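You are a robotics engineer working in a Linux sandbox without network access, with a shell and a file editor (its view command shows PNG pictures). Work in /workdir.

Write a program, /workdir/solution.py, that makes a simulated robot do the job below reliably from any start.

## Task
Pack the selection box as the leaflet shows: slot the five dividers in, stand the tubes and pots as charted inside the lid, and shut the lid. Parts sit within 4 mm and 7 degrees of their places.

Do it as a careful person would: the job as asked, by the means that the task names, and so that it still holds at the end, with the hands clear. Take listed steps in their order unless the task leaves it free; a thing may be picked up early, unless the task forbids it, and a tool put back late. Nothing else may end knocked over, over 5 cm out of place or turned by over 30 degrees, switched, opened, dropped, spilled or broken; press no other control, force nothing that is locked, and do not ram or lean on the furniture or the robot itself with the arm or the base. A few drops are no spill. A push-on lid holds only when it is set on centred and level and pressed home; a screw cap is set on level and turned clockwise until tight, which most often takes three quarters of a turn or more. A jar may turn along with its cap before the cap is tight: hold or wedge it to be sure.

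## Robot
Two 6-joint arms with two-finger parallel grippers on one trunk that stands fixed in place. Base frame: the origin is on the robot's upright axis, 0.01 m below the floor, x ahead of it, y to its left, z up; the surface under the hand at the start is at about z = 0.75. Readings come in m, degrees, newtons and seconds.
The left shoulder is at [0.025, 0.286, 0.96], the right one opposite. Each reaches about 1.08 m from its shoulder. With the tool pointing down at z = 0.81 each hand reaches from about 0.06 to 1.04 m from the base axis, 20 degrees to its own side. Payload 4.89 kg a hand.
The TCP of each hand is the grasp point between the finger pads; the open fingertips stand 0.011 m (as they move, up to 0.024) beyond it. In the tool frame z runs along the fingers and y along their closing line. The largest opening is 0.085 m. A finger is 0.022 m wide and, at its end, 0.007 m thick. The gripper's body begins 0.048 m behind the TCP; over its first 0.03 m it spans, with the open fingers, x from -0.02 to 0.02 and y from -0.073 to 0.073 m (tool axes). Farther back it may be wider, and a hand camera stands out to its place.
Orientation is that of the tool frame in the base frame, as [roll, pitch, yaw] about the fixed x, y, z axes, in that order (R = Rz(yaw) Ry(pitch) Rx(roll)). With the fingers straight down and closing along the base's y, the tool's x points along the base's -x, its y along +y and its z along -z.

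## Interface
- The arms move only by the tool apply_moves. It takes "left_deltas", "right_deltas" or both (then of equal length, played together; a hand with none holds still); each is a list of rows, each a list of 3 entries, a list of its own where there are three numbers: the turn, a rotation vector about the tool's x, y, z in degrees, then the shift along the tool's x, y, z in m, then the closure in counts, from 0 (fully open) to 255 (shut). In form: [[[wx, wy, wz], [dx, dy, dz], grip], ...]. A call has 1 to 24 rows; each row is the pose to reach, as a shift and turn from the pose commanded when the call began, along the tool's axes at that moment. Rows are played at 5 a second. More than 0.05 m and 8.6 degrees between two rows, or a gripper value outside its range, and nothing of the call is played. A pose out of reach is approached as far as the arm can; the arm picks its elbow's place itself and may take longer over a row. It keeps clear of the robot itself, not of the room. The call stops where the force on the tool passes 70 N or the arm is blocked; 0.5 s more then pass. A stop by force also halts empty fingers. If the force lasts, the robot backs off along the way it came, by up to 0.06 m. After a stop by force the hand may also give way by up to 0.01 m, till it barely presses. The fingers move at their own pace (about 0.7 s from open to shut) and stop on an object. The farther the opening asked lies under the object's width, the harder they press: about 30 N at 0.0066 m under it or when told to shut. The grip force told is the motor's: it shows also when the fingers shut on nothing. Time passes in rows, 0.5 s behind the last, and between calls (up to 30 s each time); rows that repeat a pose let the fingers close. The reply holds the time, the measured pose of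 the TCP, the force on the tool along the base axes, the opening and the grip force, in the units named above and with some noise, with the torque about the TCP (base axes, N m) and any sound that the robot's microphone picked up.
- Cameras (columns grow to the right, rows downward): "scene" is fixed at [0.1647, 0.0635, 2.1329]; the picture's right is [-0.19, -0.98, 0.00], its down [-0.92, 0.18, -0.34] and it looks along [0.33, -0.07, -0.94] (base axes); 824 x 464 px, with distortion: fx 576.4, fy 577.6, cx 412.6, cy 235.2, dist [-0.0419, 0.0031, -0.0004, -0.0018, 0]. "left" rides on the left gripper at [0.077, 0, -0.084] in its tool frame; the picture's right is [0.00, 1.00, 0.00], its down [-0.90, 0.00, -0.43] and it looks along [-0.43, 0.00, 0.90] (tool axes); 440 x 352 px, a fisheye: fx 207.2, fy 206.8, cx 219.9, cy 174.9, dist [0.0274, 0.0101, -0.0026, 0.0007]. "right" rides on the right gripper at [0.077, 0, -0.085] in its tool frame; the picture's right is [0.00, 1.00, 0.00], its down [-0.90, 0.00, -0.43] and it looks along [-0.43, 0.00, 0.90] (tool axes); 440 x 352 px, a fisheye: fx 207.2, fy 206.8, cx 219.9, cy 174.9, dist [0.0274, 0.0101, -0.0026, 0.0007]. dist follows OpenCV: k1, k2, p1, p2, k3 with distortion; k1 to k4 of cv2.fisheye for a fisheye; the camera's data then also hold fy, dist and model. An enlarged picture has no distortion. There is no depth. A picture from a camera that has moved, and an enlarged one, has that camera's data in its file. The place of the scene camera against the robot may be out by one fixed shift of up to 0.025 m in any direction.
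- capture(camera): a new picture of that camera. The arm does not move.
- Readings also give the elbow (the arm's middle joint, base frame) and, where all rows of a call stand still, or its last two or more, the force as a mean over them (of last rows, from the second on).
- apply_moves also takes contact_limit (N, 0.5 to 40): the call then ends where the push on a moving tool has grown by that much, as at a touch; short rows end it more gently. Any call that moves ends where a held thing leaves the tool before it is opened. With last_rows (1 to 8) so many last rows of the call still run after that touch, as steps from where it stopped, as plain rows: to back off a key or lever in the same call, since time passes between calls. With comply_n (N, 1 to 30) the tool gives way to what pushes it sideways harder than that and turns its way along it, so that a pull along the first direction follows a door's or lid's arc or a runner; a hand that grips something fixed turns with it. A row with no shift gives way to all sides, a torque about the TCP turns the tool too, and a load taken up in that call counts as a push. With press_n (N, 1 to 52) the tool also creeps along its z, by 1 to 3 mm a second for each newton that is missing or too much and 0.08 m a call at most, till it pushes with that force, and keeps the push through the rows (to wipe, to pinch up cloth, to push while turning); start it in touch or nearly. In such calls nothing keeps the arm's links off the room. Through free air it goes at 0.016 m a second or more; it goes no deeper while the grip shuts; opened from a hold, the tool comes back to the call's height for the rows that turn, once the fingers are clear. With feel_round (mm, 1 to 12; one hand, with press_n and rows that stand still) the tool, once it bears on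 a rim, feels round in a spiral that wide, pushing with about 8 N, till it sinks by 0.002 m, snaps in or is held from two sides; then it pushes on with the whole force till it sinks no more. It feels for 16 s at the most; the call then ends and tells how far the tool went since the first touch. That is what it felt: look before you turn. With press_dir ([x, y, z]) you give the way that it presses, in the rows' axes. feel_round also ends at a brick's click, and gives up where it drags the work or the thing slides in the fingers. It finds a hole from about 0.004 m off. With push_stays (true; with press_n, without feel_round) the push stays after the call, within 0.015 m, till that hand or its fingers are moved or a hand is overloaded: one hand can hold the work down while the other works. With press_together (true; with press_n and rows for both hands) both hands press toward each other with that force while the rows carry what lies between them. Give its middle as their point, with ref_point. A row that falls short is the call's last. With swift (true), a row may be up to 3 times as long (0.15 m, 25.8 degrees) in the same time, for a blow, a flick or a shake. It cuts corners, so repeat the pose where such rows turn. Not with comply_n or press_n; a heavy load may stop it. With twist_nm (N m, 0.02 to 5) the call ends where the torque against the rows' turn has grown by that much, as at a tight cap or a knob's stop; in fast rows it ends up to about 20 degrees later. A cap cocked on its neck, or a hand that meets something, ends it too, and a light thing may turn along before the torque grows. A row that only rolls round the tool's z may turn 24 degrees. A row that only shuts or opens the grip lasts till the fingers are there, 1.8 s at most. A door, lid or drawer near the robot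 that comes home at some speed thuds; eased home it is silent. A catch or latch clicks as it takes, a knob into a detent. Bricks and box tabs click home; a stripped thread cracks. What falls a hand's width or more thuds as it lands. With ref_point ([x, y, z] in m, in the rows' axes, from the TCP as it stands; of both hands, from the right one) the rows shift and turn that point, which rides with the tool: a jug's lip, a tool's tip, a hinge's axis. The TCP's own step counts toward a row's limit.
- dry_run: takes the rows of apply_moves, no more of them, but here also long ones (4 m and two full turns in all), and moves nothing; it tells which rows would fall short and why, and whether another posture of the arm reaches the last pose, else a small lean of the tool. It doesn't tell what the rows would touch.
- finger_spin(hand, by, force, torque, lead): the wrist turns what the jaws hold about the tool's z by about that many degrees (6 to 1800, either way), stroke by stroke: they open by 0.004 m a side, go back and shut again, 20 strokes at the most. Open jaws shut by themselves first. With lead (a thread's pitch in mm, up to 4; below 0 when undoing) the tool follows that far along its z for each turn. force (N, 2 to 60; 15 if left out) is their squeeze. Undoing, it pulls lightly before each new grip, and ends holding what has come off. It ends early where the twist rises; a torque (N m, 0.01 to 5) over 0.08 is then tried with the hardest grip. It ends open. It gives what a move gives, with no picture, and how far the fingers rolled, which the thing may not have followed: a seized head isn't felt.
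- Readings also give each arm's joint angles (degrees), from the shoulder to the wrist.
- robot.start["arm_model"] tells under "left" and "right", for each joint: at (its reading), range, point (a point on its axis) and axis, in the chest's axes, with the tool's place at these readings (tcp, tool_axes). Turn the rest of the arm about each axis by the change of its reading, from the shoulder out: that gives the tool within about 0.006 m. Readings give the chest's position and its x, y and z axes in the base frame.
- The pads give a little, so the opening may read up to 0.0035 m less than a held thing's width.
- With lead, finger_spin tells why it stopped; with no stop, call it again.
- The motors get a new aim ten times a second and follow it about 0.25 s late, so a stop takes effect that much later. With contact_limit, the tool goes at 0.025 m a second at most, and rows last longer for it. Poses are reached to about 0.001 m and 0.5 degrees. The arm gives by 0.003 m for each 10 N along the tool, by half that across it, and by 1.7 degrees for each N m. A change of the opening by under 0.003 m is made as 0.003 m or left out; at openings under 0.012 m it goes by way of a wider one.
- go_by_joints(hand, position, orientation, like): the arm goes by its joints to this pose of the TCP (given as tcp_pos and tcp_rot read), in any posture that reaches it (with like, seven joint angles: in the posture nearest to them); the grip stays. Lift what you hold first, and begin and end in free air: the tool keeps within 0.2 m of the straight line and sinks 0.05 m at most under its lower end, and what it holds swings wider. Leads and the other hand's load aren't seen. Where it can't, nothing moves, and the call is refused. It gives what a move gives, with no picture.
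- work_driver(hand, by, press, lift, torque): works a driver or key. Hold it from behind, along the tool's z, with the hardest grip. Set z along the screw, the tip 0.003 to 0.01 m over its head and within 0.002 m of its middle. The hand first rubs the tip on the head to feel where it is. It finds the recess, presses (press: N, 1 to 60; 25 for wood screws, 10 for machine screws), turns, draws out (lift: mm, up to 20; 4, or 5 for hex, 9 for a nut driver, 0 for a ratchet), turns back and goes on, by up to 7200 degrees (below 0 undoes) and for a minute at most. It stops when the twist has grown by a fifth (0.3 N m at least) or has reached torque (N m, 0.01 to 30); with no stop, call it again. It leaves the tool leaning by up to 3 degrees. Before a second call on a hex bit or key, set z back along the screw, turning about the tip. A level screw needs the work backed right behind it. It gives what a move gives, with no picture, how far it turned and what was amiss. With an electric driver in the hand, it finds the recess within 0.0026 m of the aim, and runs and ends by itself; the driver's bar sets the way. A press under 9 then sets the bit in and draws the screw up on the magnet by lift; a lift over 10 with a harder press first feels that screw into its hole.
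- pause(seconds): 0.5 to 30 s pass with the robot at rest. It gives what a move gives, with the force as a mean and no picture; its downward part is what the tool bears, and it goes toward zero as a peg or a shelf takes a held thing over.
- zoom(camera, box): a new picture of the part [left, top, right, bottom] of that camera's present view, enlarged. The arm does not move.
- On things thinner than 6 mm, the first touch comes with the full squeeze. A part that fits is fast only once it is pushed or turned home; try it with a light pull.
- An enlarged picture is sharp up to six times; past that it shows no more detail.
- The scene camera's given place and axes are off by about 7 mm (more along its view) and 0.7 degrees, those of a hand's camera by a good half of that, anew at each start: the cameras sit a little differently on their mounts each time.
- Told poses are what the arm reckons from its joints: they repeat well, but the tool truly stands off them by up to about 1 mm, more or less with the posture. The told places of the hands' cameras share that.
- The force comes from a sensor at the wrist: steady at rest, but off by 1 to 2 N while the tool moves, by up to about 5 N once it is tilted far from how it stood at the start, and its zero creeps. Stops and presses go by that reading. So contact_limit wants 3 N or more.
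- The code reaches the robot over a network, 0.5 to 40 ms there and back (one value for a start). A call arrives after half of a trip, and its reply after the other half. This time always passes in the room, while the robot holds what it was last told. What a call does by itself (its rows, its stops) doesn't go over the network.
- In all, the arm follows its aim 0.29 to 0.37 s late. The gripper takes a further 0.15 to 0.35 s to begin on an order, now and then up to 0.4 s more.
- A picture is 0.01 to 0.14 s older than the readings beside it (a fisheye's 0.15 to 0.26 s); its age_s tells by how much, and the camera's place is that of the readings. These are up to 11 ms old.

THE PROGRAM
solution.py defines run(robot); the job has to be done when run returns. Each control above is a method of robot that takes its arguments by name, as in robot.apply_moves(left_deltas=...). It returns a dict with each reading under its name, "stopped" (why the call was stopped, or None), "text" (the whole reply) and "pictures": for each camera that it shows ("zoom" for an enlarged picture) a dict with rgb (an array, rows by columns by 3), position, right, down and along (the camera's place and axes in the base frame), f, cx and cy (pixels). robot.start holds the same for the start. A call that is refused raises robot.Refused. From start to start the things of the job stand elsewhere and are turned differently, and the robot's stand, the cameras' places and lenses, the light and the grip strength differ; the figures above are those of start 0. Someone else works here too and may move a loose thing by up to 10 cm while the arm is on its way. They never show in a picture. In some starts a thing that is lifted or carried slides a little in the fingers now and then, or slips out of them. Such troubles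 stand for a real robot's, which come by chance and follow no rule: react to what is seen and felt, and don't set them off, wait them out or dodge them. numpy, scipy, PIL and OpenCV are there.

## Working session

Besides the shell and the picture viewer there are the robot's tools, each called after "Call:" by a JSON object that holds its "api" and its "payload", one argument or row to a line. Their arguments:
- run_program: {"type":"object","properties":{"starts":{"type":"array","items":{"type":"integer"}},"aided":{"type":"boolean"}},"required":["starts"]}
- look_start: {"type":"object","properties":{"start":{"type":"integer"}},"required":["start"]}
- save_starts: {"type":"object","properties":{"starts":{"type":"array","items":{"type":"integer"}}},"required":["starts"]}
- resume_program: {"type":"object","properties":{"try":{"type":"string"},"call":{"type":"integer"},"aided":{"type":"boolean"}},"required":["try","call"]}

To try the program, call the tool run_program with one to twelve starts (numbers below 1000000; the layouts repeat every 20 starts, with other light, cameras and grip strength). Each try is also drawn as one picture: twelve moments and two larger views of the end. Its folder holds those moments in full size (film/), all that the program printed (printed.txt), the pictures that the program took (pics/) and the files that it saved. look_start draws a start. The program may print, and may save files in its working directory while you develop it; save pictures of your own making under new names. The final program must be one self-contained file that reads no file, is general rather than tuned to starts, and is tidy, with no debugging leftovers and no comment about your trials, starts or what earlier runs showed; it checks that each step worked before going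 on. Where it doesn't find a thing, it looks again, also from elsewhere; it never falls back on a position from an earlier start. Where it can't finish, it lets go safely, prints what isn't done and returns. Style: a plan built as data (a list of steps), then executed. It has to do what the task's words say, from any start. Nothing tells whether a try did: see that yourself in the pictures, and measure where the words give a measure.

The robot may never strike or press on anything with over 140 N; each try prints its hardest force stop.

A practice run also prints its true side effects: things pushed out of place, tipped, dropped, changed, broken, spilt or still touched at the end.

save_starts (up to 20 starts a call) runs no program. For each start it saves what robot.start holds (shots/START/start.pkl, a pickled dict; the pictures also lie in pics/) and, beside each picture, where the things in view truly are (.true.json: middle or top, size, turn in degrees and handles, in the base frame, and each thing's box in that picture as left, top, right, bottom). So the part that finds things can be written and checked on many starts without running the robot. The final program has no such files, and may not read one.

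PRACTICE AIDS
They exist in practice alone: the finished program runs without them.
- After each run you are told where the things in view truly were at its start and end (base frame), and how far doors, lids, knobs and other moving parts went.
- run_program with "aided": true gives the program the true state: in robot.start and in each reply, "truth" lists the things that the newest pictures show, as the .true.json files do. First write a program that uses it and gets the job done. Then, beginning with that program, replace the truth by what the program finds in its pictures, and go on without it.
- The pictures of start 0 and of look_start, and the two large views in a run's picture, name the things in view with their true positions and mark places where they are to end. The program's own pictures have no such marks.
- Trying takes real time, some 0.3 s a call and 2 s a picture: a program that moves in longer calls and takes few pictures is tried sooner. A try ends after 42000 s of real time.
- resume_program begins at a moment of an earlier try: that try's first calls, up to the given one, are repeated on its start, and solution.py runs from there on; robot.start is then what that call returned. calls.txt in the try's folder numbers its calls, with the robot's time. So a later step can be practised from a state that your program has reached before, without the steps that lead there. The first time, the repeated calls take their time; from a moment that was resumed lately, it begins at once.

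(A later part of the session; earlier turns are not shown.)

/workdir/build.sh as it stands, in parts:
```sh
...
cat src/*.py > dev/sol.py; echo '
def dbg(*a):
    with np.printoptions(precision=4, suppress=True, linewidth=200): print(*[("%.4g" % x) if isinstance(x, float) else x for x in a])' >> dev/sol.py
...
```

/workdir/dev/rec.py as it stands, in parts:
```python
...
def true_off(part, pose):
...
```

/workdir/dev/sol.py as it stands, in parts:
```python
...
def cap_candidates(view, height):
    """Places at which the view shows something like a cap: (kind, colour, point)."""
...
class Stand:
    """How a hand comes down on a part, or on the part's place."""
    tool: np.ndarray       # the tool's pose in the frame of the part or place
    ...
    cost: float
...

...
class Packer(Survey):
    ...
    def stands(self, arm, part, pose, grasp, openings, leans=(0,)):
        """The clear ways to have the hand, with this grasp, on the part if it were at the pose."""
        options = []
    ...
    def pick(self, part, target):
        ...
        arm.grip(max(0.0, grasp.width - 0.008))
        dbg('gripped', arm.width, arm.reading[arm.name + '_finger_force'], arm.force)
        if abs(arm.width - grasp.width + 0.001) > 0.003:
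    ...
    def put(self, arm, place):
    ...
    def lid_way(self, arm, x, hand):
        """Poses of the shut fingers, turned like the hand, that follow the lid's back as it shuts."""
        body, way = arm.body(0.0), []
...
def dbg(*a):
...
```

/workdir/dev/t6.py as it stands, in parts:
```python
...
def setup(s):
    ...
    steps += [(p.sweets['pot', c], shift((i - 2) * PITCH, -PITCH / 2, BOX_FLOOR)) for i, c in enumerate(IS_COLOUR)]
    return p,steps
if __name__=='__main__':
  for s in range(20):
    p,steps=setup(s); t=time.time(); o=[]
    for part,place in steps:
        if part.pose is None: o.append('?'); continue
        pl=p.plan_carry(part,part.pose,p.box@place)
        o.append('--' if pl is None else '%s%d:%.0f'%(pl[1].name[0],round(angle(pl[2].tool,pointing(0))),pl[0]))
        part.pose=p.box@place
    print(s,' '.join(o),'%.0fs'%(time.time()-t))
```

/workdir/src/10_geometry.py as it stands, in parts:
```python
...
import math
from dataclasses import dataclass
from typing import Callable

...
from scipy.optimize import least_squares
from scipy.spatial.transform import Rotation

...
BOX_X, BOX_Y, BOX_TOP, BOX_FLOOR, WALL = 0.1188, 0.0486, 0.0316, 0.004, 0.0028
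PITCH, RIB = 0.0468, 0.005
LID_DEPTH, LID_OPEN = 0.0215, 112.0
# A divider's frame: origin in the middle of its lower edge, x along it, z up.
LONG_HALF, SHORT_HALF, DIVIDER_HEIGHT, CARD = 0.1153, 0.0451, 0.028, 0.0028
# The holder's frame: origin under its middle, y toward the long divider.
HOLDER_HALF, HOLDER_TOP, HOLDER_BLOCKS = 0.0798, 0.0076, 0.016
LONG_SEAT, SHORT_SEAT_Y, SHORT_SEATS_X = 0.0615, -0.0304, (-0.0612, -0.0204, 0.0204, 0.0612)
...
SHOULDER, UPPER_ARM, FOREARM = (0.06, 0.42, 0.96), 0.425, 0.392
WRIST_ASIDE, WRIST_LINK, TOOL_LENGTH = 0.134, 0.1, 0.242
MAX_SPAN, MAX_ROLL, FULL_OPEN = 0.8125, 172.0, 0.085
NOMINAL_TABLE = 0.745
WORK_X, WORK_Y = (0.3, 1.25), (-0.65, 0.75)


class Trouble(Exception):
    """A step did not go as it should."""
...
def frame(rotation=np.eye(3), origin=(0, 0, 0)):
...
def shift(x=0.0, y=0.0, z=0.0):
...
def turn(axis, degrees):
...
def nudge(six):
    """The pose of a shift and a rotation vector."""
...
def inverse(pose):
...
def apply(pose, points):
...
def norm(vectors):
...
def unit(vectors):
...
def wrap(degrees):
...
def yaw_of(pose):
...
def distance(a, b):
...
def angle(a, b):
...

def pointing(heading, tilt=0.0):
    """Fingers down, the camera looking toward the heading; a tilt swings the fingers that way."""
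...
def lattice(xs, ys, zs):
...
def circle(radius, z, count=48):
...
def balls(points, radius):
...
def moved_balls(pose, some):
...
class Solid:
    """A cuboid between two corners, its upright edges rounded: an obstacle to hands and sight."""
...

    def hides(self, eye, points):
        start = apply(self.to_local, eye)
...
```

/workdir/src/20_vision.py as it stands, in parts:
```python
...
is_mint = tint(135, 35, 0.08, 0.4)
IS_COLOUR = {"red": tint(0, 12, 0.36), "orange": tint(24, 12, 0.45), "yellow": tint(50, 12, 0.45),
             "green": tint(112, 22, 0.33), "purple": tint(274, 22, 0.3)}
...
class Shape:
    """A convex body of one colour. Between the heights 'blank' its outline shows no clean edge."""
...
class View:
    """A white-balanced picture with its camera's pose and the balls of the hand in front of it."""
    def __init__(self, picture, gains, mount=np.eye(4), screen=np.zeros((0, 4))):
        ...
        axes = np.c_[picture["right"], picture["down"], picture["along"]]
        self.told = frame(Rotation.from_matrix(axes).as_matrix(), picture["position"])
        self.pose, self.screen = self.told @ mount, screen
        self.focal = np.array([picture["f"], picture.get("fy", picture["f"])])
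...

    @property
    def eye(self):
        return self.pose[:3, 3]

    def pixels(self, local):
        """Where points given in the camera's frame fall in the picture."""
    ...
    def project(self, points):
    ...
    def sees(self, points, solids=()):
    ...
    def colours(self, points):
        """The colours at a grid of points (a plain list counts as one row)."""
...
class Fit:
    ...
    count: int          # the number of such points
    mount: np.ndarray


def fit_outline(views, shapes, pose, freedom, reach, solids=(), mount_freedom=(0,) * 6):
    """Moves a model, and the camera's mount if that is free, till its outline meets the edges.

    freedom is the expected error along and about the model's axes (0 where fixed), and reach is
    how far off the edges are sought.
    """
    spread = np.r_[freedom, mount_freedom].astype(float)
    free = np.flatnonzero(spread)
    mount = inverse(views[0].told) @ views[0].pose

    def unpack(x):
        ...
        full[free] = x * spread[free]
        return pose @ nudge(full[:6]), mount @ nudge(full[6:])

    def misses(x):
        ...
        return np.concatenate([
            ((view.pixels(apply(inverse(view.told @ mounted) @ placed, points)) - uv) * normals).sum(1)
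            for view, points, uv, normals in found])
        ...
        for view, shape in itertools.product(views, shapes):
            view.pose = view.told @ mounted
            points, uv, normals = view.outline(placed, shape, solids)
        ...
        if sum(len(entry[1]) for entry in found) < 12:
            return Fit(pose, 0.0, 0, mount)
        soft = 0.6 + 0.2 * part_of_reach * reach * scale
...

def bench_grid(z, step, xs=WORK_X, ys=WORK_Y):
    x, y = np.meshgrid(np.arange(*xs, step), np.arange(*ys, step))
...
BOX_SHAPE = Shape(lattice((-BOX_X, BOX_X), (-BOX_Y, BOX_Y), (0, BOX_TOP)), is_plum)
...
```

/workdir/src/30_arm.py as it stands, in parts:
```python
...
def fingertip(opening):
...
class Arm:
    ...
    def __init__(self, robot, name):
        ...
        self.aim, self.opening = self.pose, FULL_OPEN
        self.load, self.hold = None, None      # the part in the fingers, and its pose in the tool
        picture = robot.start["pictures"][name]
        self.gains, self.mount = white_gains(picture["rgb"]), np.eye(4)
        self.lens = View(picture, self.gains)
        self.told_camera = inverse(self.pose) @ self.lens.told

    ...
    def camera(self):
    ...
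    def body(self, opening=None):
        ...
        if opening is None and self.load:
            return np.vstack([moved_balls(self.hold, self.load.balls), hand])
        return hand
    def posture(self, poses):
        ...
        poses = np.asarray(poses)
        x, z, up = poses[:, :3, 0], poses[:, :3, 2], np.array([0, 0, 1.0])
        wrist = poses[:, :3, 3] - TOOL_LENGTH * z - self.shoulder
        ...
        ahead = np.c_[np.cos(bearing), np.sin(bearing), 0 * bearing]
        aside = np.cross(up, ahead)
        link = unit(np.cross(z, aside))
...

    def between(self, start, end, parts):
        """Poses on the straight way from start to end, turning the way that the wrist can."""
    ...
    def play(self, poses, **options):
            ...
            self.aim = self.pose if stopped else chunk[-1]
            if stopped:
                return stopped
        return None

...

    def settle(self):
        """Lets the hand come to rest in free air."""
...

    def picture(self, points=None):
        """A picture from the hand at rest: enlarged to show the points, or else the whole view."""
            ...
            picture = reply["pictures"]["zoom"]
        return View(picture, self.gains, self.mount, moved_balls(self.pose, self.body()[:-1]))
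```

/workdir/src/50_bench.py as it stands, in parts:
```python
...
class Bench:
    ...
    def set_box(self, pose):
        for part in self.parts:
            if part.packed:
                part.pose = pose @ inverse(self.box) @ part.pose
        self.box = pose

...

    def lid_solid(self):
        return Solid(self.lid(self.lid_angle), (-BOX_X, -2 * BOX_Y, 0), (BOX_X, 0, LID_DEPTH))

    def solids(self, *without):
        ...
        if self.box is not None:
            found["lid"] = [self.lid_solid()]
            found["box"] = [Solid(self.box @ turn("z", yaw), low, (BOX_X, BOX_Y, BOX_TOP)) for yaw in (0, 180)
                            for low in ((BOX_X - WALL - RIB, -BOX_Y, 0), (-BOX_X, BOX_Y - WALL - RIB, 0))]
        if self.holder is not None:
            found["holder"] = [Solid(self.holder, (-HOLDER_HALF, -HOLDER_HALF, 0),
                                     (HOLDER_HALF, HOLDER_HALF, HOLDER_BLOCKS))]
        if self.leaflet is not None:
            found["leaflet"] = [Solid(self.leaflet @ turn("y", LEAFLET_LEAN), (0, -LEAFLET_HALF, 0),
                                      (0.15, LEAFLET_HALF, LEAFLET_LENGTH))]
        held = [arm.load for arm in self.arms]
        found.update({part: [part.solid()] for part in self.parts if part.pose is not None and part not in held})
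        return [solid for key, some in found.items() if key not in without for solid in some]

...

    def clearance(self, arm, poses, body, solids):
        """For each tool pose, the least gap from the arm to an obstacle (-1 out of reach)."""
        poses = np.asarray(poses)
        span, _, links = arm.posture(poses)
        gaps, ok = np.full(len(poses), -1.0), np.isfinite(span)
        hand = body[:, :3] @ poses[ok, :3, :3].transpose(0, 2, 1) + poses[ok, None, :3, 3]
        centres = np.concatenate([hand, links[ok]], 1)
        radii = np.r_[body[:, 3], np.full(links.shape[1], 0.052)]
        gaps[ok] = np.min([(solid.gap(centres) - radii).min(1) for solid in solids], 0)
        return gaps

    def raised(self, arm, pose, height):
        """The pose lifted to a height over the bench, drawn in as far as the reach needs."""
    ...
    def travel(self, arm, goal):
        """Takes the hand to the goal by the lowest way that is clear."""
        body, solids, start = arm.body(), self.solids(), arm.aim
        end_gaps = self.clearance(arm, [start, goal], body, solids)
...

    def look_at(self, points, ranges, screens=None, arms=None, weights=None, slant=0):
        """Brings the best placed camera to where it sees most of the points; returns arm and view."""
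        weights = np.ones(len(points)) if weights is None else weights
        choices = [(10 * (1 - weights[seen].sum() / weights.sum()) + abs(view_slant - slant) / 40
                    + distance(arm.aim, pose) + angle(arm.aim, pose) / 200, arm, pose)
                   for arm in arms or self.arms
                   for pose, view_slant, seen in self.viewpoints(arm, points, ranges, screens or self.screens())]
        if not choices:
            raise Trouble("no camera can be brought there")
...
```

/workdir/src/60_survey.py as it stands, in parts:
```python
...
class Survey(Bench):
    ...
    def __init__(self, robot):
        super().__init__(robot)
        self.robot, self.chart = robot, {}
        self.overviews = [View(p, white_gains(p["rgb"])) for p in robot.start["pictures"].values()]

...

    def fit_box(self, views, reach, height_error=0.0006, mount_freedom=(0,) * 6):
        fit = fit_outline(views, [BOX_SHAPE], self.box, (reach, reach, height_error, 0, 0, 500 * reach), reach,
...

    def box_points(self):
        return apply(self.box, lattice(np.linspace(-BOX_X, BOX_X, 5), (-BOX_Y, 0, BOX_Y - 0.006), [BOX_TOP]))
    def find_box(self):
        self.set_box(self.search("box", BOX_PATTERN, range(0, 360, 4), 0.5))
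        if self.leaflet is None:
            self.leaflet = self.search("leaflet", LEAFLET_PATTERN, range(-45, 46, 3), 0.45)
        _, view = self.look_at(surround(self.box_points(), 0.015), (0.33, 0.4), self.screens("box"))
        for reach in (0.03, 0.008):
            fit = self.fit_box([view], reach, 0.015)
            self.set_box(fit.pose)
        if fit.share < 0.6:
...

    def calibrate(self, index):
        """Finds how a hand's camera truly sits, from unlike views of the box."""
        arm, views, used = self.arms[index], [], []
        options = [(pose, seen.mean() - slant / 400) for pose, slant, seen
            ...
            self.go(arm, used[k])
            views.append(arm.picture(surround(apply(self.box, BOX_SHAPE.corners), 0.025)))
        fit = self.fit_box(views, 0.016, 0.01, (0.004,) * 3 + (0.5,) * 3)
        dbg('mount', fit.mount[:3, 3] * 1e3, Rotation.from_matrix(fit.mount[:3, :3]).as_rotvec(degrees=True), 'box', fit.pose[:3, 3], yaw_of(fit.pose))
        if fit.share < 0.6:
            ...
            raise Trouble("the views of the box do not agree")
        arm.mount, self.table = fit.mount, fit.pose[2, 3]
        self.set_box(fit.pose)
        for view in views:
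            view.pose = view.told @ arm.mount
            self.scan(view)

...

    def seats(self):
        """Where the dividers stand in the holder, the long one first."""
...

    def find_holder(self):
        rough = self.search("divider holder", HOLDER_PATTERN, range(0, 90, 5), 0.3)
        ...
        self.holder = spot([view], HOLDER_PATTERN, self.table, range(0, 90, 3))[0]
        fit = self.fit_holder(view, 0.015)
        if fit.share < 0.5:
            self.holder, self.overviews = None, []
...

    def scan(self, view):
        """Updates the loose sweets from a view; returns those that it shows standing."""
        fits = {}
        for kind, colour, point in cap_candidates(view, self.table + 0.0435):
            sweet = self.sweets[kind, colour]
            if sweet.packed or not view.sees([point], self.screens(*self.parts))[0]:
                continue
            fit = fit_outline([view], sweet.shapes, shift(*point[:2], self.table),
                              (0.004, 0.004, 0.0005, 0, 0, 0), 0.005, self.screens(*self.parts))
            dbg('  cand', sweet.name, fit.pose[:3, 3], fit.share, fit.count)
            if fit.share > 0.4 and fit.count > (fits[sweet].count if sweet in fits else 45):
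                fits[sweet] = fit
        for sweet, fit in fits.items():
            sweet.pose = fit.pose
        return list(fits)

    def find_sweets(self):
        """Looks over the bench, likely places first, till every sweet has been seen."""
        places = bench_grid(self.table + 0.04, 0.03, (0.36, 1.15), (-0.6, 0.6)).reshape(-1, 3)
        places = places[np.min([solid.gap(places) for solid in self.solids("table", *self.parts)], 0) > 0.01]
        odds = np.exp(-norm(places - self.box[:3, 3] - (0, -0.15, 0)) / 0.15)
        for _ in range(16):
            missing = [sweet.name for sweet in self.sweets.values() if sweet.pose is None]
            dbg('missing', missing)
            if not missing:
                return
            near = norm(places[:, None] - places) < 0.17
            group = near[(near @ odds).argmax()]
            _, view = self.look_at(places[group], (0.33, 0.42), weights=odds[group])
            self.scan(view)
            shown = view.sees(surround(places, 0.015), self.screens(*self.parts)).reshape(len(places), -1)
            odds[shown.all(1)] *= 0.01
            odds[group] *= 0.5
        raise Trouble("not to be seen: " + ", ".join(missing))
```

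View /tmp/m.png

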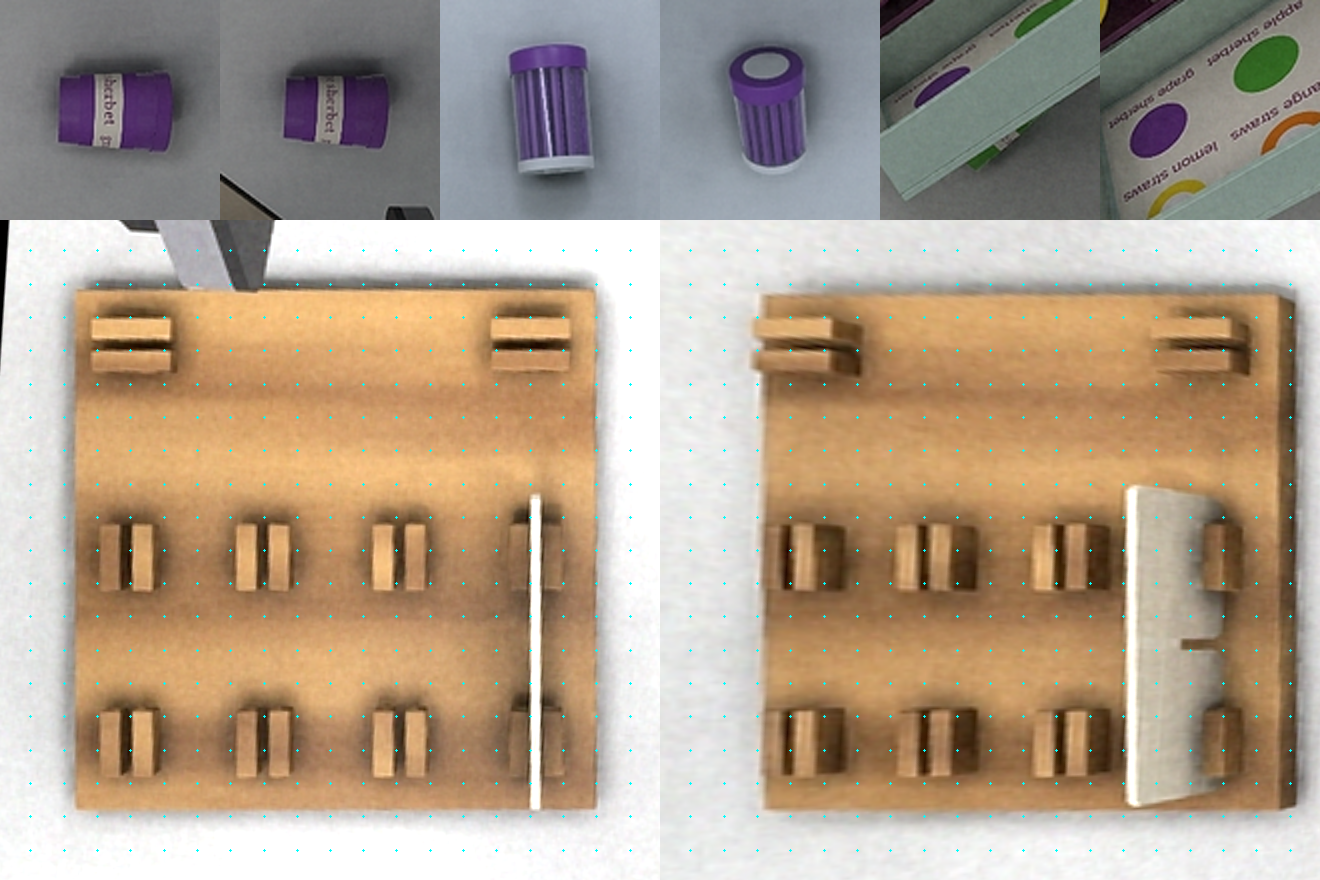

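```bash
cd /workdir && cp -r src /tmp/src_old && python3 - <<'EOF'
def sub(f,*pairs):
    s=open(f).read()
    for a,b in pairs:
        assert a in s,(f,a)
        s=s.replace(a,b)
    open(f,'w').write(s)
s=open('src/10_geometry.py').read()
s=s[:s.index("    def hides(self")]+'''    def entry(self, eye, rays):
        """How far along each unit ray from the eye the solid begins (inf where the ray misses)."""
        start, rays = apply(self.to_local, eye), rays @ self.to_local[:3, :3].T + 1e-9
        a, b = (-self.half - 0.001 - start) / rays, (self.half + 0.001 - start) / rays
        enter, leave = np.minimum(a, b).max(-1), np.maximum(a, b).min(-1)
        return np.where((enter < leave) & (leave > 0), enter, np.inf)

    def hides(self, eye, points):
        return self.entry(eye, unit(points - eye)) < norm(points - eye) - 0.004


class Cluster:
    """An obstacle made of balls."""

    def __init__(self, some):
        self.balls = some

    def gap(self, points):
        gaps = cdist(points.reshape(-1, 3), self.balls[:, :3]) - self.balls[:, 3]
        return gaps.min(1).reshape(points.shape[:-1])


def least_gaps(poses, body, solids):
    """For each pose of a body of balls, its least gap to the solids."""
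    poses = np.asarray(poses)
    centres = body[:, :3] @ np.swapaxes(poses[..., :3, :3], -1, -2) + poses[..., None, :3, 3]
    reach = (norm(body[:, :3]) + body[:, 3]).max() + 0.05
    gaps = np.full(poses.shape[:-2], 0.05)
    for solid in solids:
        near = solid.gap(poses[..., :3, 3]) < reach
        gaps[near] = np.minimum(gaps[near], (solid.gap(centres[near]) - body[:, 3]).min(-1))
    return gaps
'''
open('src/10_geometry.py','w').write(s)
sub('src/10_geometry.py',
("from dataclasses import dataclass\n","from dataclasses import dataclass, replace\n"),
("from scipy.spatial.transform","from scipy.spatial.distance import cdist\nfrom scipy.spatial.transform"),
("0.028, 0.0028\n# The holder","0.028, 0.0027\n# The holder"),
("0.0798, 0.0076, 0.016","0.0798, 0.0076, 0.018"),
("LID_DEPTH, LID_OPEN = 0.0215, 112.0","LID_DEPTH, LID_OPEN = 0.0215, 112.5"),
("(-0.65, 0.75)\n","(-0.65, 0.75)\nUP = np.array([0.0, 0.0, 1.0])\n"),
('''def pointing(''','''def slope(vector):
    """The angle between a unit vector and straight up."""
    return math.degrees(math.acos(np.clip(vector[2], -1, 1)))


def pointing('''))
sub('src/20_vision.py',
('''    def pixels(self, local):''','''    def whiten(self, points):
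        """Rebalances the colours so that the points are grey; returns the gains used."""
        grey = self.colours(points)[0] + 1
        gains = np.median(grey.mean(1, keepdims=True) / grey, axis=0)
        self.rgb, self.smooth = self.rgb * gains, self.smooth * gains
        return gains

    def rays(self):
        """The unit ray through each pixel of an enlarged picture."""
        rows, columns = np.indices(self.rgb.shape[:2])
        flat = (np.stack([columns, rows], -1) - self.centre) / self.focal
        return unit(np.dstack([flat, np.ones(rows.shape)])) @ self.pose[:3, :3].T

    def pixels(self, local):'''),
("solids=(), mount_freedom=(0,) * 6):","solids=(), about=None, mount_freedom=(0,) * 6):"),
('''    freedom is the expected error along and about the model's axes (0 where fixed), and reach is
    how far off the edges are sought.
    """
''','''    freedom is the expected error along and round the axes of the frame 'about', or else the model's
    own (0 where fixed), and reach is how far off the edges are sought.
    """
    about = pose if about is None else about
'''),
("return pose @ nudge(full[:6]), mount","return about @ nudge(full[:6]) @ inverse(about) @ pose, mount"),
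('''    mount = inverse(views[0].told) @ views[0].pose
''','''    cameras = {view: view.pose for view in views}
'''),
("mount @ nudge(full[6:])","nudge(full[6:])"),
("inverse(view.told @ mounted)","inverse(cameras[view] @ mounted)"),
("view.pose = view.told @ mounted","view.pose = cameras[view] @ mounted"),
("return Fit(pose, 0.0, 0, mount)","return Fit(pose, 0.0, 0, np.eye(4))"),
("    mount: np.ndarray\n","    remount: np.ndarray\n"),
('''        self.told = frame(Rotation.from_matrix(axes).as_matrix(), picture["position"])
        self.pose, self.screen = self.told @ mount, screen''','''        self.pose = frame(Rotation.from_matrix(axes).as_matrix(), picture["position"]) @ mount
        self.screen = screen'''),
('''def bench_grid(''','''class Silhouette:
    """Where a view has a colour that no known thing accounts for."""

    def __init__(self, view, colour, table, solids, alike):
        self.view, rays = view, view.rays()
        self.range = np.min([solid.entry(view.eye, rays) for solid in solids], 0)
        known = np.isfinite(np.min([solid.entry(view.eye, rays) for solid in alike], 0))
        self.scale = view.focal[0] / (view.eye[2] - table)
        hand = np.zeros(known.shape, np.uint8)
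        for *centre, radius in view.screen[apply(inverse(view.pose), view.screen[:, :3])[:, 2] > 0.03]:
            size = 1.3 * radius * view.focal[0] / norm(centre - view.eye)
            cv2.circle(hand, view.project(centre).astype(int).tolist(), int(size), 1, -1)
        match = colour(view.smooth).astype(np.uint8)
        solidly = cv2.morphologyEx(match, cv2.MORPH_CLOSE, np.ones((7, 7)))
        too_big = cv2.dilate(cv2.erode(solidly, self.disc(0.05)), self.disc(0.07))
        self.mask = match * (1 - too_big) * (1 - cv2.dilate(known.astype(np.uint8), self.disc(0.002)))
        self.votes = (self.mask - (1.0 - match) * (1 - hand)).astype(np.float32)

    def disc(self, width):
        return cv2.getStructuringElement(cv2.MORPH_ELLIPSE, (int(width * self.scale) | 1,) * 2)

    def patches(self, height, least):
        """The middles, taken to be at that height, of the patches larger than 'least'."""
        merged = cv2.morphologyEx(cv2.medianBlur(self.mask, 3), cv2.MORPH_CLOSE, self.disc(0.014))
        _, _, sizes, middles = cv2.connectedComponentsWithStats(merged)
        columns, rows = middles[1:][sizes[1:, cv2.CC_STAT_AREA] > least * self.scale ** 2].astype(int).T
        rays = self.view.rays()[rows, columns]
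        return self.view.eye + rays * (height - self.view.eye[2]) / rays[:, 2:]

    def support(self, poses, skin, blur):
        """For each pose of a skin, the area that it shows on the colour less that off it."""
        turned = np.swapaxes(poses[:, :3, :3], 1, 2)
        points = skin[:, :3] @ turned + poses[:, None, :3, 3]
        facing = np.maximum((skin[:, 3:] @ turned * unit(self.view.eye - points)).sum(-1), 0)
        uv = self.view.project(points)
        shown = norm(points - self.view.eye) < self.view.at(uv, np.minimum(self.range, 9)) + 0.006
        votes = self.view.at(uv, cv2.GaussianBlur(self.votes, (0, 0), blur * self.scale))
        return (facing * shown * votes).sum(1)


def match_silhouettes(silhouettes, skin, guesses, floor):
    """Breeds guessed poses of a skin till one fills the silhouettes; returns it with its support.

    A skin's rows are points of the coloured surface with their normals, as long as their areas.
    """
    chance, middle = np.random.default_rng(0), skin[:, :3].mean(0)
    poses = guesses[:, None]
    for size, families in zip(np.geomspace(0.006, 0.0004, 24), np.geomspace(60, 3, 24).astype(int)):
        flat = poses.reshape(-1, 4, 4)
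        sunk = np.maximum(floor - (skin[:, :3] @ flat[:, 2, :3].T + flat[:, 2, 3]).min(0), 0)
        support = sum(one.support(flat, skin, size / 3 + 0.0004) for one in silhouettes) - 0.1 * sunk
        support = support.reshape(poses.shape[:2])
        order = np.argsort(-support.max(1))[:families]
        best = poses[order, support[order].argmax(1)]
        steps = chance.normal(size=(families, 24, 6)) * size * (chance.random((families, 24, 6)) < 0.5)
        steps[:, 0] = 0
        levers = np.hypot(*(np.roll(np.ptp(skin[:, :3], axis=0), k) for k in (1, 2))) / 2
        changes = np.tile(np.eye(4), (families, 24, 1, 1))
        turns = Rotation.from_rotvec((steps[..., 3:] / levers).reshape(-1, 3)).as_matrix()
        changes[..., :3, :3], changes[..., :3, 3] = turns.reshape(families, 24, 3, 3), steps[..., :3]
        poses = best[:, None] @ shift(*middle) @ changes @ shift(*-middle)
    return best[0], float(support.max()) / len(silhouettes)


def bench_grid('''))
sub('src/30_arm.py',
("        self.load, self.hold = None, None      # the part in the fingers, and its pose in the tool\n","        self.load, self.grasp = None, None      # the part in the fingers, and how it is held\n"),
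("inverse(self.pose) @ self.lens.told","inverse(self.pose) @ self.lens.pose"),
('''    @property
    def force(self):
        return np.array(self.reading[self.name + "_ft_force"])
''','''    @property
    def load_pose(self):
        return self.pose @ inverse(self.grasp.tool)
'''),
("moved_balls(self.hold, self.load.balls)","moved_balls(inverse(self.grasp.tool), self.load.balls)"),
("        x, z, up = poses[:, :3, 0], poses[:, :3, 2], np.array([0, 0, 1.0])","        x, z = poses[:, :3, 0], poses[:, :3, 2]"),
("np.cross(up, ahead)","np.cross(UP, ahead)"),
('''    def between(self''','''    def obstacle(self):
        """The hand and forearm as they stand now."""
        links = balls(self.posture([self.pose])[2][0], LINK_RADIUS)
        return Cluster(np.vstack([moved_balls(self.pose, self.body()), links]))

    def between(self'''),
('''            if stopped:
                return stopped
''','''            if self.load and self.width < self.grasp.width - 0.0015:
                part, self.load = self.load, None
                part.lose(self.pose @ inverse(self.grasp.tool))
                raise Trouble(f"the {part.name} slipped out of the fingers")
            if stopped:
                return stopped
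'''),
('''    def settle(self):''','''    def seize(self, part, grasp):
        """Shuts the fingers on the part; returns whether they hold something of its width."""
        self.grip(max(0.0, grasp.width - grasp.squeeze))
        if self.width > max(0.001, grasp.width - 0.003) and self.width < grasp.width + 0.0025:
            self.load, self.grasp, part.packed = part, replace(grasp, width=self.width), False
        return self.load is part

    def let_go(self):
        self.load = None
        self.grip(self.grasp.release)

    def settle(self):'''),
("moved_balls(self.pose, self.body()[:-1]))","moved_balls(self.pose, screen[:-1]))"),
("    def picture(self, points=None):","    def picture(self, points=None, of_load=False):"),
("        return View(picture, self.gains, self.mount,","        screen = self.body(self.width if of_load else None)\n        return View(picture, self.gains, self.mount,"),
)
sub('src/10_geometry.py',("WRIST_ASIDE, WRIST_LINK, TOOL_LENGTH = 0.134, 0.1, 0.242","WRIST_ASIDE, WRIST_LINK, TOOL_LENGTH, LINK_RADIUS = 0.134, 0.1, 0.242, 0.052"))
s=open('src/50_bench.py').read()
a=s.index("    def clearance(self"); b=s.index("    def raised(self")
s=s[:a]+'''    def clearance(self, arm, poses, body, solids):
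        """For each tool pose, the least gap from the arm to an obstacle (-1 out of reach)."""
        poses = np.asarray(poses)
        span, _, links = arm.posture(poses)
        gaps, ok = np.full(len(poses), -1.0), np.isfinite(span)
        of_links = np.min([solid.gap(links[ok]) for solid in solids], (0, 2)) - LINK_RADIUS
        gaps[ok] = np.minimum(least_gaps(poses[ok], body, solids), of_links)
        return gaps

'''+s[b:]
open('src/50_bench.py','w').write(s)
sub('src/50_bench.py',
('''    def lid_solid(self):
        return Solid(self.lid(self.lid_angle), (-BOX_X, -2 * BOX_Y, 0), (BOX_X, 0, LID_DEPTH))
''','''    def lid_solid(self, opened):
        return Solid(self.lid(opened), (-BOX_X, -2 * BOX_Y, 0), (BOX_X, 0, LID_DEPTH))

    def seats(self):
        """Where the dividers stand in the holder, the long one first."""
        return [self.holder @ shift(0, LONG_SEAT, HOLDER_TOP)] + [
            self.holder @ shift(x, SHORT_SEAT_Y, HOLDER_TOP) @ turn("z", 90) for x in SHORT_SEATS_X]

    def holding(self, part):
        return next((arm for arm in self.arms if arm.load is part), None)
'''),
("[self.lid_solid()]","[self.lid_solid(self.lid_angle)]"),
('''(-BOX_X, BOX_Y - WALL - RIB, 0))]
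''','''(-BOX_X, BOX_Y - WALL - RIB, 0))]
            found["box"].append(Solid(self.box, (-BOX_X, -BOX_Y, 0), (BOX_X, BOX_Y, BOX_FLOOR)))
'''),
('''                                     (HOLDER_HALF, HOLDER_HALF, HOLDER_BLOCKS))]
''','''                                     (HOLDER_HALF, HOLDER_HALF, HOLDER_TOP))]
            found["holder"] += [Solid(seat @ shift(x * side), (-0.011, -0.0085, 0), (0.011, 0.0085, 0.01))
                                for seat, x in zip(self.seats(), HOLDER_BLOCKS) for side in (-1, 1)]
'''),
('''        held = [arm.load for arm in self.arms]
        found.update({part: [part.solid()] for part in self.parts if part.pose is not None and part not in held})
''','''        for part in self.parts:
            if part.pose is not None and not self.holding(part):
                found[part] = [part.solid()]
'''),
("body, solids, start = arm.body(), self.solids(), arm.aim","body, solids, start = arm.body(), self.solids() + [self.other(arm).obstacle()], arm.aim"),
('''weights=None, slant=0):
        """Brings the best placed camera to where it sees most of the points; returns arm and view."""
        weights = np.ones(len(points)) if weights is None else weights
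        choices = [(10 * (1 - weights[seen].sum() / weights.sum()) + abs(view_slant - slant) / 40
                    + distance(arm.aim, pose) + angle(arm.aim, pose) / 200, arm, pose)
                   for arm in arms or self.arms
                   for pose, view_slant, seen in self.viewpoints(arm, points, ranges, screens or self.screens())]
''','''weights=None, slant=0, unlike=()):
        """Brings the best placed camera to where it sees most of the points, from another side
        than the views 'unlike'; returns the arm and its view."""
        weights = np.ones(len(points)) if weights is None else weights
        middle, choices = points.mean(0), []
        for arm in arms or self.arms:
            for pose, view_slant, seen in self.viewpoints(arm, points, ranges, screens or self.screens()):
                side = unit((pose @ arm.camera)[:3, 3] - middle)
                apart = min([norm(side - unit(view.eye - middle)) for view in unlike] + [0.8])
                choices.append((10 * (1 - weights[seen].sum() / weights.sum()) + abs(view_slant - slant) / 40
                                - 6 * apart + distance(arm.aim, pose) + angle(arm.aim, pose) / 200, arm, pose))
'''))
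sub('src/10_geometry.py',("HOLDER_HALF, HOLDER_TOP, HOLDER_BLOCKS = 0.0798, 0.0076, 0.018","HOLDER_HALF, HOLDER_TOP, HOLDER_BLOCKS = 0.0798, 0.0076, (0.06, 0.028, 0.028, 0.028, 0.028)"))
EOF
cat > src/40_parts.py <<'EOF'


# ---------------------------------------------------------------- parts

@dataclass
class Grasp:
    tool: np.ndarray        # the tool's pose in the part's frame
    width: float
    openings: tuple         # to come down with, the roomiest first
    release: float
    cost: float = 0.0
    squeeze: float = 0.008
    graze: float = 0.0      # how early the fingertips may meet what the part lies on


def pinch(x, z, tilt, width):
    """The tool's pose in a part's frame with the fingertips' lowest corner at height z."""
    drop = 0.0075 * abs(math.sin(math.radians(tilt))) + 0.0035 * (1 - math.cos(math.radians(tilt)))
    return shift(x, 0, z + drop) @ pointing(0, tilt) @ shift(z=-fingertip(width))


class Part:
    """Something to be packed. Its pose is None as long as it is not known."""
    pose, last_seen, place, packed, height = None, None, None, False, 0.0

    def lose(self, pose):
        self.pose, self.last_seen, self.packed = None, pose[:3, 3].copy(), False

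    @property
    def middle(self):
        return shift(z=self.height / 2)

    def flipped(self, pose):
        return pose @ self.middle @ turn("x", 180) @ inverse(self.middle)


class Divider(Part):
    height, yaws, colour_test = DIVIDER_HEIGHT, (0, 180), staticmethod(is_card)

    def __init__(self, name, half):
        self.name, self.half = name, half
        faces = (-CARD / 2, CARD / 2)
        self.shapes = [Shape(np.vstack([lattice((-half, half), faces, (0.004, self.height)),
                                        lattice((0.002 - half, half - 0.002), faces, [0])]), is_card)]
        along = np.linspace(0.002 - half, half - 0.002, 15 + int(100 * half))
        self.balls = balls(lattice(along, [0], (0.002, self.height - 0.002)), 0.0015)
        step = 2 * half / len(along)
        self.skin = np.array(
            [(x, y, z, 0, np.sign(y) * step * 0.007, 0) for x in along for y in faces
             for z in (0.0015, 0.009, 0.019, 0.0265)]
            + [(x, 0, z, 0, 0, way * step * CARD) for x in along for z, way in ((0, -1), (self.height, 1))])
        if half == LONG_HALF:
            self.notches = lattice(PITCH * np.arange(-1.5, 2), [0], np.arange(0.018, 0.027, 0.001))
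        else:
            self.notches = lattice([0], [0], np.arange(0.002, 0.011, 0.001))

    def solid(self):
        return Solid(self.pose, (-self.half, -CARD / 2, 0), (self.half, CARD / 2, self.height))

    def grasps(self):
        """By its faces from above, beside the notches, best with one end under the camera."""
        offsets = (0, -0.045) if self.half == LONG_HALF else (-0.021, 0.021)
        return [Grasp(pinch(x, 0.013, tilt, CARD), CARD, (0.022,), 0.013, 30 * abs(self.half + x - 0.07))
                for x in offsets for tilt in (0, 7, -7, 14, -14, 22, -22, 30, -30)]

    def odd_grasps(self):
        """By its faces from any side, or lightly by its long edges: for one that has fallen."""
        end = self.half - 0.015
        offsets = np.linspace(-end, end, 7 if self.half == LONG_HALF else 5)
        faces = [pinch(x, 0.015, tilt, CARD) for x in offsets for tilt in (0, 30, -30, 55, -55)]
        faces += [self.middle @ turn("y", 90) @ pinch(0, end, tilt, CARD) for tilt in (0, 20, -20)]
        edges = [self.middle @ turn("x", 90) @ pinch(x, -0.004, tilt, self.height)
                 for x in offsets for tilt in (0, 20, -20, 40, -40)]
        flips = (np.eye(4), self.flipped(turn("z", 180)))
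        return ([Grasp(flip @ tool, CARD, (0.022, 0.013), 0.022) for tool in faces for flip in flips]
                + [Grasp(flip @ tool, self.height, (0.042, 0.035), 0.038, 0.5, 0.0045, 0.0055)
                   for tool in edges for flip in flips])

    def attitudes(self):
        """The ways to leave it on the bench, the better kind first: flat, or about to fall flat."""
        flat = [shift(z=CARD / 2) @ turn("x", 90) @ inverse(self.middle)]
        leaning = [shift(z=0.0125) @ turn("x", roll) @ inverse(self.middle) for roll in (35, 145)]
        return [[turn("z", yaw) @ pose for yaw in range(0, 360, 45) for pose in flat + leaning]]

    def right_way_up(self, views, pose):
        """How clearly the views show notches where the pose has them."""
        def look(view, aside):
            return view.colours(apply(pose @ shift(aside), self.notches))[0]
        return sum(np.minimum(*(norm(look(view, 0) - look(view, aside)) for aside in (-0.007, 0.007))).mean()
                   * abs(unit(view.eye - pose[:3, 3]) @ pose[:3, 1]) for view in views)


class Sweet(Part):
    """A tube or a pot; its frame's origin is in the middle of its foot."""
    yaws = range(0, 360, 15)

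    def __init__(self, kind, colour):
        self.name, self.kind, self.colour_test = f"{colour} {kind}", kind, IS_COLOUR[colour]
        self.radius, self.height = r, h = (0.0145, 0.044) if kind == "tube" else (0.0165, 0.043)
        cap = [circle(r, h - 0.0075), circle(r - 0.0002, h - 0.0005), circle(r - 0.0007, h)]
        if kind == "tube":
            self.shapes = [Shape(np.vstack(cap + [circle(0.0125, 0.004)]), self.colour_test, (0, 0.035)),
                           Shape(circle(0.009, h), is_pale)]
            bands = [(0.0125, z, 0.0078, 0) for z in (0.007, 0.015, 0.023, 0.031)] + [(0.012, h, 0, 0.0055)]
        else:
            self.shapes = [Shape(np.vstack(cap + [circle(0.0133, 0)]), self.colour_test, (0.011, 0.035))]
            bands = [(0.0133 + 0.07 * z, z, 0.006, 0) for z in (0.002, 0.0095, 0.028, 0.033)]
            bands += [(0.0125, h, 0, 0.008), (0.004, h, 0, 0.008), (0.01, 0, 0, -0.009)]
        bands += [(r, h - 0.006, 0.004, 0), (r, h - 0.0015, 0.004, 0)]
        self.skin = np.vstack([np.c_[circle(radius, z, 16), circle(wall, top, 16) * radius * math.pi / 8]
                               for radius, z, wall, top in bands])
        self.balls = np.vstack([balls(circle(r - 0.003, z, 8), 0.003) for z in (0.003, h / 2, h - 0.003)])

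    def solid(self):
        r = self.radius
        return Solid(self.pose, (-r, -r, 0), (r, r, self.height), r)

    def grasp(self, tool, width, cost=0.0):
        return Grasp(tool, width, (width + 0.026, width + 0.012), width + 0.006, cost)

    def grasps(self):
        """By its cap, so that in the box the fingers stay over the dividers."""
        width = 2 * self.radius
        return [self.grasp(pinch(0.003 * np.sign(tilt), DIVIDER_HEIGHT + 0.003, tilt, width), width)
                for tilt in (0, 8, -8, 16, -16, 24, -24)]

    def odd_grasps(self):
        """Aslant by its cap or its body, or by its ends: for one that lies, or stands far off."""
        def across(z, tilt, width, turned=0):
            axes = shift(z=z) @ turn("x", turned) @ pointing(0, tilt)
            return axes @ shift(z=0.004 - fingertip(width)), width
        body = 0.029 if self.kind == "tube" else 0.031
        return ([self.grasp(*across(0.033, side * tilt, 2 * self.radius))
                 for tilt in (24, 32, 39, 46, 53, 60, 75, 90) for side in (1, -1)]
                + [self.grasp(*across(0.02, side * tilt, body), 1) for tilt in (120, 135, 150) for side in (1, -1)]
                + [self.grasp(*across(self.height / 2, 0, self.height, turned), 1) for turned in (90, -90)])

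    def attitudes(self):
        """The ways to leave it on the bench, the better kind first: standing, or lying."""
        lying = shift(z=self.radius) @ turn("y", 90) @ inverse(self.middle)
        return [[np.eye(4)], [turn("z", yaw) @ lying for yaw in range(0, 360, 90)]]

    def right_way_up(self, views, pose):
        """How well the views show the cap where the pose has it."""
        return fit_outline(views, self.shapes, pose, (0.002,) * 3 + (4, 4, 0), 0.003, about=pose @ self.middle).count

EOF
sed -n '/^def cap_candidates/,$p' /tmp/src_old/40_parts.py | sed '1i\\' >> src/40_parts.py
python3 - <<'EOF'
s=open('/workdir/src/60_survey.py').read()
def cut(s,a,b,new=''):
    i=s.index(a); j=s.index(b,i) if b else len(s); return s[:i]+new+s[j:]
s=s.replace("        self.robot, self.chart = robot, {}\n","        self.chart, self.landmarks = {}, None\n")
s=cut(s,"    def fit_box(self","    def box_points",'''    def fit_box(self, views, reach, height_error=0.0, mount_freedom=(0,) * 6):
        freedom = (reach / 2, reach / 2, height_error, 0, 0, 200 * reach)
        fit = fit_outline(views, [BOX_SHAPE], self.box, freedom, reach, self.screens("box", *self.dividers),
                          mount_freedom=mount_freedom)
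        dbg('fit_box', apply(inverse(self.box), fit.pose[:3, 3]) * 1e3, wrap(yaw_of(fit.pose) - yaw_of(self.box)), fit.share, fit.count)
        return fit

    def whiten(self, arm, view):
        """Balances the hand's camera on the grey bench around the box."""
        around = apply(self.box, lattice(np.linspace(-0.16, 0.16, 33), np.linspace(-0.09, 0.09, 19), [0]))
        around = around[view.sees(around, [self.lid_solid(LID_OPEN), Solid(self.box, (-0.135, -0.065, -0.01),
                                                                         (0.135, 0.09, BOX_TOP))])]
        if len(around) > 20:
            arm.gains = arm.gains * view.whiten(around)

''')
s=s.replace('range(0, 360, 4), 0.5))','range(0, 360, 4), 0.35))')
s=s.replace('''        _, view = self.look_at(surround(self.box_points(), 0.015), (0.33, 0.4), self.screens("box"))
        for reach in (0.03, 0.008):
            fit = self.fit_box([view], reach, 0.015)
''','''        points = surround(self.box_points(), 0.015)
        arm, view = self.look_at(points, (0.33, 0.4), self.screens("box", *self.parts))
        self.whiten(arm, view)
        for reach in (0.03, 0.008):
            fit = self.fit_box([view], reach, 0.0 if self.chart else 0.015)
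''')
s=s.replace('''0.025)))
        fit = self.fit_box(views''','''0.025)))
            self.whiten(arm, views[-1])
        fit = self.fit_box(views''')
s=s.replace("fit.mount[","fit.remount[").replace("arm.mount, self.table = fit.mount, fit.pose[2, 3]","arm.mount, self.table = arm.mount @ fit.remount, fit.pose[2, 3]").replace("            view.pose = view.told @ arm.mount\n","")
s=cut(s,"    def seats(self)","    def find_holder")
s=s.replace("        fit = self.fit_holder(view, 0.015)\n","        fit = fit_outline([view], [HOLDER_SHAPE], self.holder, (0.01, 0.01, 0, 0, 0, 5), 0.015, self.screens())\n        dbg('fit_holder', fit.share, fit.count)\n")
s=cut(s,"    def scan(self",None,'''    def scan(self, view):
        """Updates the loose sweets from a view; returns those that it shows standing."""
        fits, screens = {}, self.screens(*self.parts)
        for kind, colour, point in cap_candidates(view, self.table + 0.0435):
            sweet = self.sweets[kind, colour]
            if sweet.packed or self.holding(sweet) or not view.sees([point], screens)[0]:
                continue
            fit = fit_outline([view], sweet.shapes, shift(*point[:2], self.table), (0.004, 0.004, 0, 0, 0, 0),
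                              0.005, screens)
            dbg('  cand', sweet.name, fit.pose[:3, 3], fit.share, fit.count)
            if fit.share > 0.45 and fit.count > (fits[sweet].count if sweet in fits else 45):
                fits[sweet] = fit
        for sweet, fit in fits.items():
            sweet.pose = fit.pose
        return list(fits)

    def refit(self, view, part, reach=0.003):
        """Corrects a part's place on the level from a view; returns whether it showed there."""
        about = shift(*(part.pose @ part.middle)[:3, 3])
        turning = 1.5 if isinstance(part, Divider) or slope(part.pose[:3, 2]) > 5 else 0
        fit = fit_outline([view], part.shapes, part.pose, (reach, reach, 0, 0, 0, turning), reach,
                          self.screens(part), about)
        dbg('refit', part.name, (fit.pose - part.pose)[:2, 3] * 1e3, fit.share, fit.count, 'TRUE', true_off(part, fit.pose))
        shown = fit.share > 0.4 and fit.count > 25
        if shown:
            part.pose = fit.pose
        return shown

    def silhouette(self, view, part):
        others = [other for other in self.parts if other.colour_test is not part.colour_test]
        return Silhouette(view, part.colour_test, self.table, self.solids(part), self.screens("box", part, *others))

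    def locate(self, part, near):
        """Works out how a part lies near a point from three views; returns whether it was there."""
        size = np.ptp(part.skin[:, :3], axis=0).max()
        points, views = surround(surround([near], size / 3), 0.015 + size / 4), []
        for slant in (0, 40, 40):
            views.append(self.look_at(points, (0.2 + size / 3, 0.34), slant=slant, unlike=views)[1])
            self.scan(views[-1])
            if part.pose is not None:
                return True
        silhouettes = [self.silhouette(view, part) for view in views]
        grid = lattice(*[np.arange(-0.08, 0.08, 0.004) + x for x in near[:2]], self.table + np.arange(0, 0.07, 0.004))
        votes = sum(one.view.at(one.view.project(grid.reshape(-1, 18, 3)), cv2.blur(np.float32(one.mask), (15, 15)))
                    for one in silhouettes).ravel().astype(float) ** 4 + 1e-9
        chance = np.random.default_rng(0)
        guesses = np.array([shift(*middle) @ turn("z", chance.uniform(0, 360))
                            @ turn("y", chance.choice((0, 0, chance.uniform(-70, 70))))
                            @ turn("x", chance.choice((0, 90, 90, 180, chance.uniform(0, 180))))
                            for middle in chance.choice(grid, 2500, p=votes / votes.sum())]) @ inverse(part.middle)
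        pose, support = match_silhouettes(silhouettes, part.skin, guesses, self.table)
        fits = [fit_outline(views, part.shapes, guess, (0.002,) * 3 + (4,) * 3, 0.003, self.screens(), guess @ part.middle)
                for guess in (pose, part.flipped(pose))]
        fit = max(fits, key=lambda one: part.right_way_up(views, one.pose))
        dbg('LOCATE', part.name, support * 1e6, fit.share, fit.count, [round(float(part.right_way_up(views, f.pose)), 1) for f in fits], slope(fit.pose[:3, 2]), 'TRUE', true_off(part, fit.pose))
        if support > 1e-4 and fit.share > 0.4:
            part.pose = fit.pose
            if isinstance(part, Sweet):
                part.pose = fit.pose @ turn("z", math.degrees(math.atan2(fit.pose[2, 1], fit.pose[2, 0])))
        return part.pose is not None

    def find(self, parts, near, spread):
        """Looks over the bench, outward from a point, till each of the parts has been seen."""
        places = bench_grid(self.table + 0.03, 0.03, (0.33, 1.15), (-0.6, 0.65)).reshape(-1, 3)
        fixtures = self.screens("box", *self.parts)
        places = places[np.min([solid.gap(places) for solid in fixtures], 0) > 0.01]
        odds, tried = np.exp(-norm((places - near)[:, :2]) / spread), []
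        close = norm(places[:, None] - places) < 0.16
        for look in range(14):
            if all(part.pose is not None for part in parts):
                return
            group = close[(close @ odds).argmax()]
            _, view = self.look_at(places[group], (0.33, 0.42), fixtures, weights=odds[group])
            self.scan(view)
            shown = view.sees(surround(places, 0.015), fixtures).reshape(len(places), -1)
            odds[shown.all(1)] *= 0.01
            odds[group] *= 0.5
            for part in parts:
                if part.pose is None and (part.last_seen is not None or look > 5):
                    patches = self.silhouette(view, part).patches(self.table + 0.02, 1.5e-4)
                    dbg('patches', part.name, patches[:, :2])
                    for patch in sorted(patches, key=lambda point: norm(point - near))[:2]:
                        if part.pose is None and all(norm(patch - other) > 0.03 for other in tried):
                            tried.append(patch)
                            self.locate(part, patch)
        missing = [part.name for part in parts if part.pose is None]
        if missing:
            raise Trouble("not to be seen: " + ", ".join(missing))

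    def find_sweets(self):
        self.find(list(self.sweets.values()), self.box[:3, 3] + (0, -0.15, 0), 0.15)
        self.landmarks = np.array([part.pose[:2, 3] for part in self.parts] + list(self.box_points()[:, :2]))
''')
open('/workdir/src/60_survey.py','w').write(s)
EOF
cat > src/70_pack.py <<'EOF'


# ---------------------------------------------------------------- choosing grips

# Ways up from a part: how far the hand first goes aside, and how far its rise then leans.
STRAIGHT = ((0, 0),)
SLANTING = ((0, 0), (0, 20), (0, -20))
FROM_UNDER_THE_LID = tuple((aside, 0) for aside in (-0.07, -0.045, -0.025, 0.025, 0.045, 0.07))


@dataclass
class Stand:
    """How a hand comes down on a part, or on the part's place."""
    tool: np.ndarray       # the tool's pose in the frame of the part or place
    aside: np.ndarray      # from there to where the hand begins to rise
    lift: np.ndarray       # from there to where it hovers
    cost: float
    opening: float = 0.0
    heading: float = 0.0

    def low(self, pose):
        return pose @ self.tool

    def knee(self, pose):
        return shift(*self.aside) @ self.low(pose)

    def high(self, pose):
        return shift(*self.lift) @ self.knee(pose)


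class Planner(Survey):
    """Chooses the arm, the grip and the way for each carry."""

    def stands(self, arm, part, pose, grasp, openings, ways=STRAIGHT):
        """The clear ways to have the hand, with this grasp, on the part if it were at the pose."""
        options = []
        for yaw, (aside, lean) in itertools.product(part.yaws, ways):
            tool = turn("z", yaw) @ grasp.tool
            _, closing, along = (pose @ tool)[:3, :3].T
            across = unit(np.cross(closing, UP))
            rise = np.cross(across, closing)
            if slope(-along) < 66 and rise[2] > 0.55 and aside * across @ self.box[:3, 1] >= 0.7 * abs(aside):
                lift = 0.05 * (rise + math.tan(math.radians(lean)) * across)
                cost = (abs(lean) + slope(-along)) / 30 + 3 * abs(closing[2]) + 30 * abs(aside)
                options.append(Stand(tool, aside * across + 0.1 * abs(aside) * rise, lift, cost))
        if not options:
            return []
        paths = np.array([[shift(*grasp.graze * unit(o.lift) + a * o.aside + b * o.lift) @ o.low(pose)
                           for a, b in ((0, 0), (1, 0), (1, 0.33), (1, 0.67), (1, 1))] for o in options])
        spans, headings, _ = arm.posture(paths.reshape(-1, 4, 4))
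        spans, headings = spans.reshape(-1, 5).max(1), headings[::5]
        reached = np.flatnonzero(np.isfinite(spans))
        if not len(reached):
            return []
        paths, found = paths[reached], []
        onward = np.concatenate([paths, shift(z=0.04) @ paths[:, -1:], shift(z=0.08) @ paths[:, -1:]], 1)
        load = moved_balls(inverse(grasp.tool), part.balls)
        fixed, tall = self.solids(part, "lid"), self.solids(part, "lid", "table", "box", "holder", *self.dividers)
        for rank, opening in enumerate(openings):
            hand = arm.body(opening)
            to_lid = least_gaps(onward, np.vstack([hand, load]), [self.lid_solid(LID_OPEN)])
            if ways is FROM_UNDER_THE_LID:      # the lid gives way to a hand that comes from behind
                to_lid[:, 0] = least_gaps(paths[:, 0], hand, [self.lid_solid(70)])
            least = self.clearance(arm, paths.reshape(-1, 4, 4), hand, fixed).reshape(-1, 5).min(1)
            room = np.minimum(least_gaps(paths, hand, tall).min(1), to_lid.min(1) - 0.002)
            clear = (np.minimum(least, room) > 0.0015) & (least_gaps(paths, load, tall).min(1) > -0.003)
            costs = rank + 0.02 / np.clip(room, 0.001, 0.025) + 100 * np.maximum(spans[reached] - 0.8, 0)
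            found += [replace(options[k], cost=options[k].cost + cost, opening=opening, heading=headings[k])
                      for k, cost in zip(reached[clear], costs[clear])]
        return found

    def ways_down(self, arm, part, grasp, poses):
        """The (stand, pose) pairs with which a part so held can be set down at one of the poses."""
        return [(stand, pose) for pose in poses for stand in self.stands(arm, part, pose, grasp, [grasp.release])]

    def best_way_down(self, arm, poses):
        heading = arm.posture([arm.aim])[1][0]
        return min(self.ways_down(arm, arm.load, arm.grasp, poses), default=None,
                   key=lambda way: carry_cost(heading, way[0]))

    def free_spots(self, part, near):
        """Some bare spots between the things on the bench, within reach of both arms if may be."""
        border = cv2.convexHull(np.float32(self.landmarks))
        spots = np.array([spot for spot in bench_grid(self.table, 0.02).reshape(-1, 3)
                          if cv2.pointPolygonTest(border, spot[:2].tolist(), False) >= 0])
        room = np.min([solid.gap(spots + z * UP) for solid in self.solids("table", part) for z in (0.01, 0.1)], 0)
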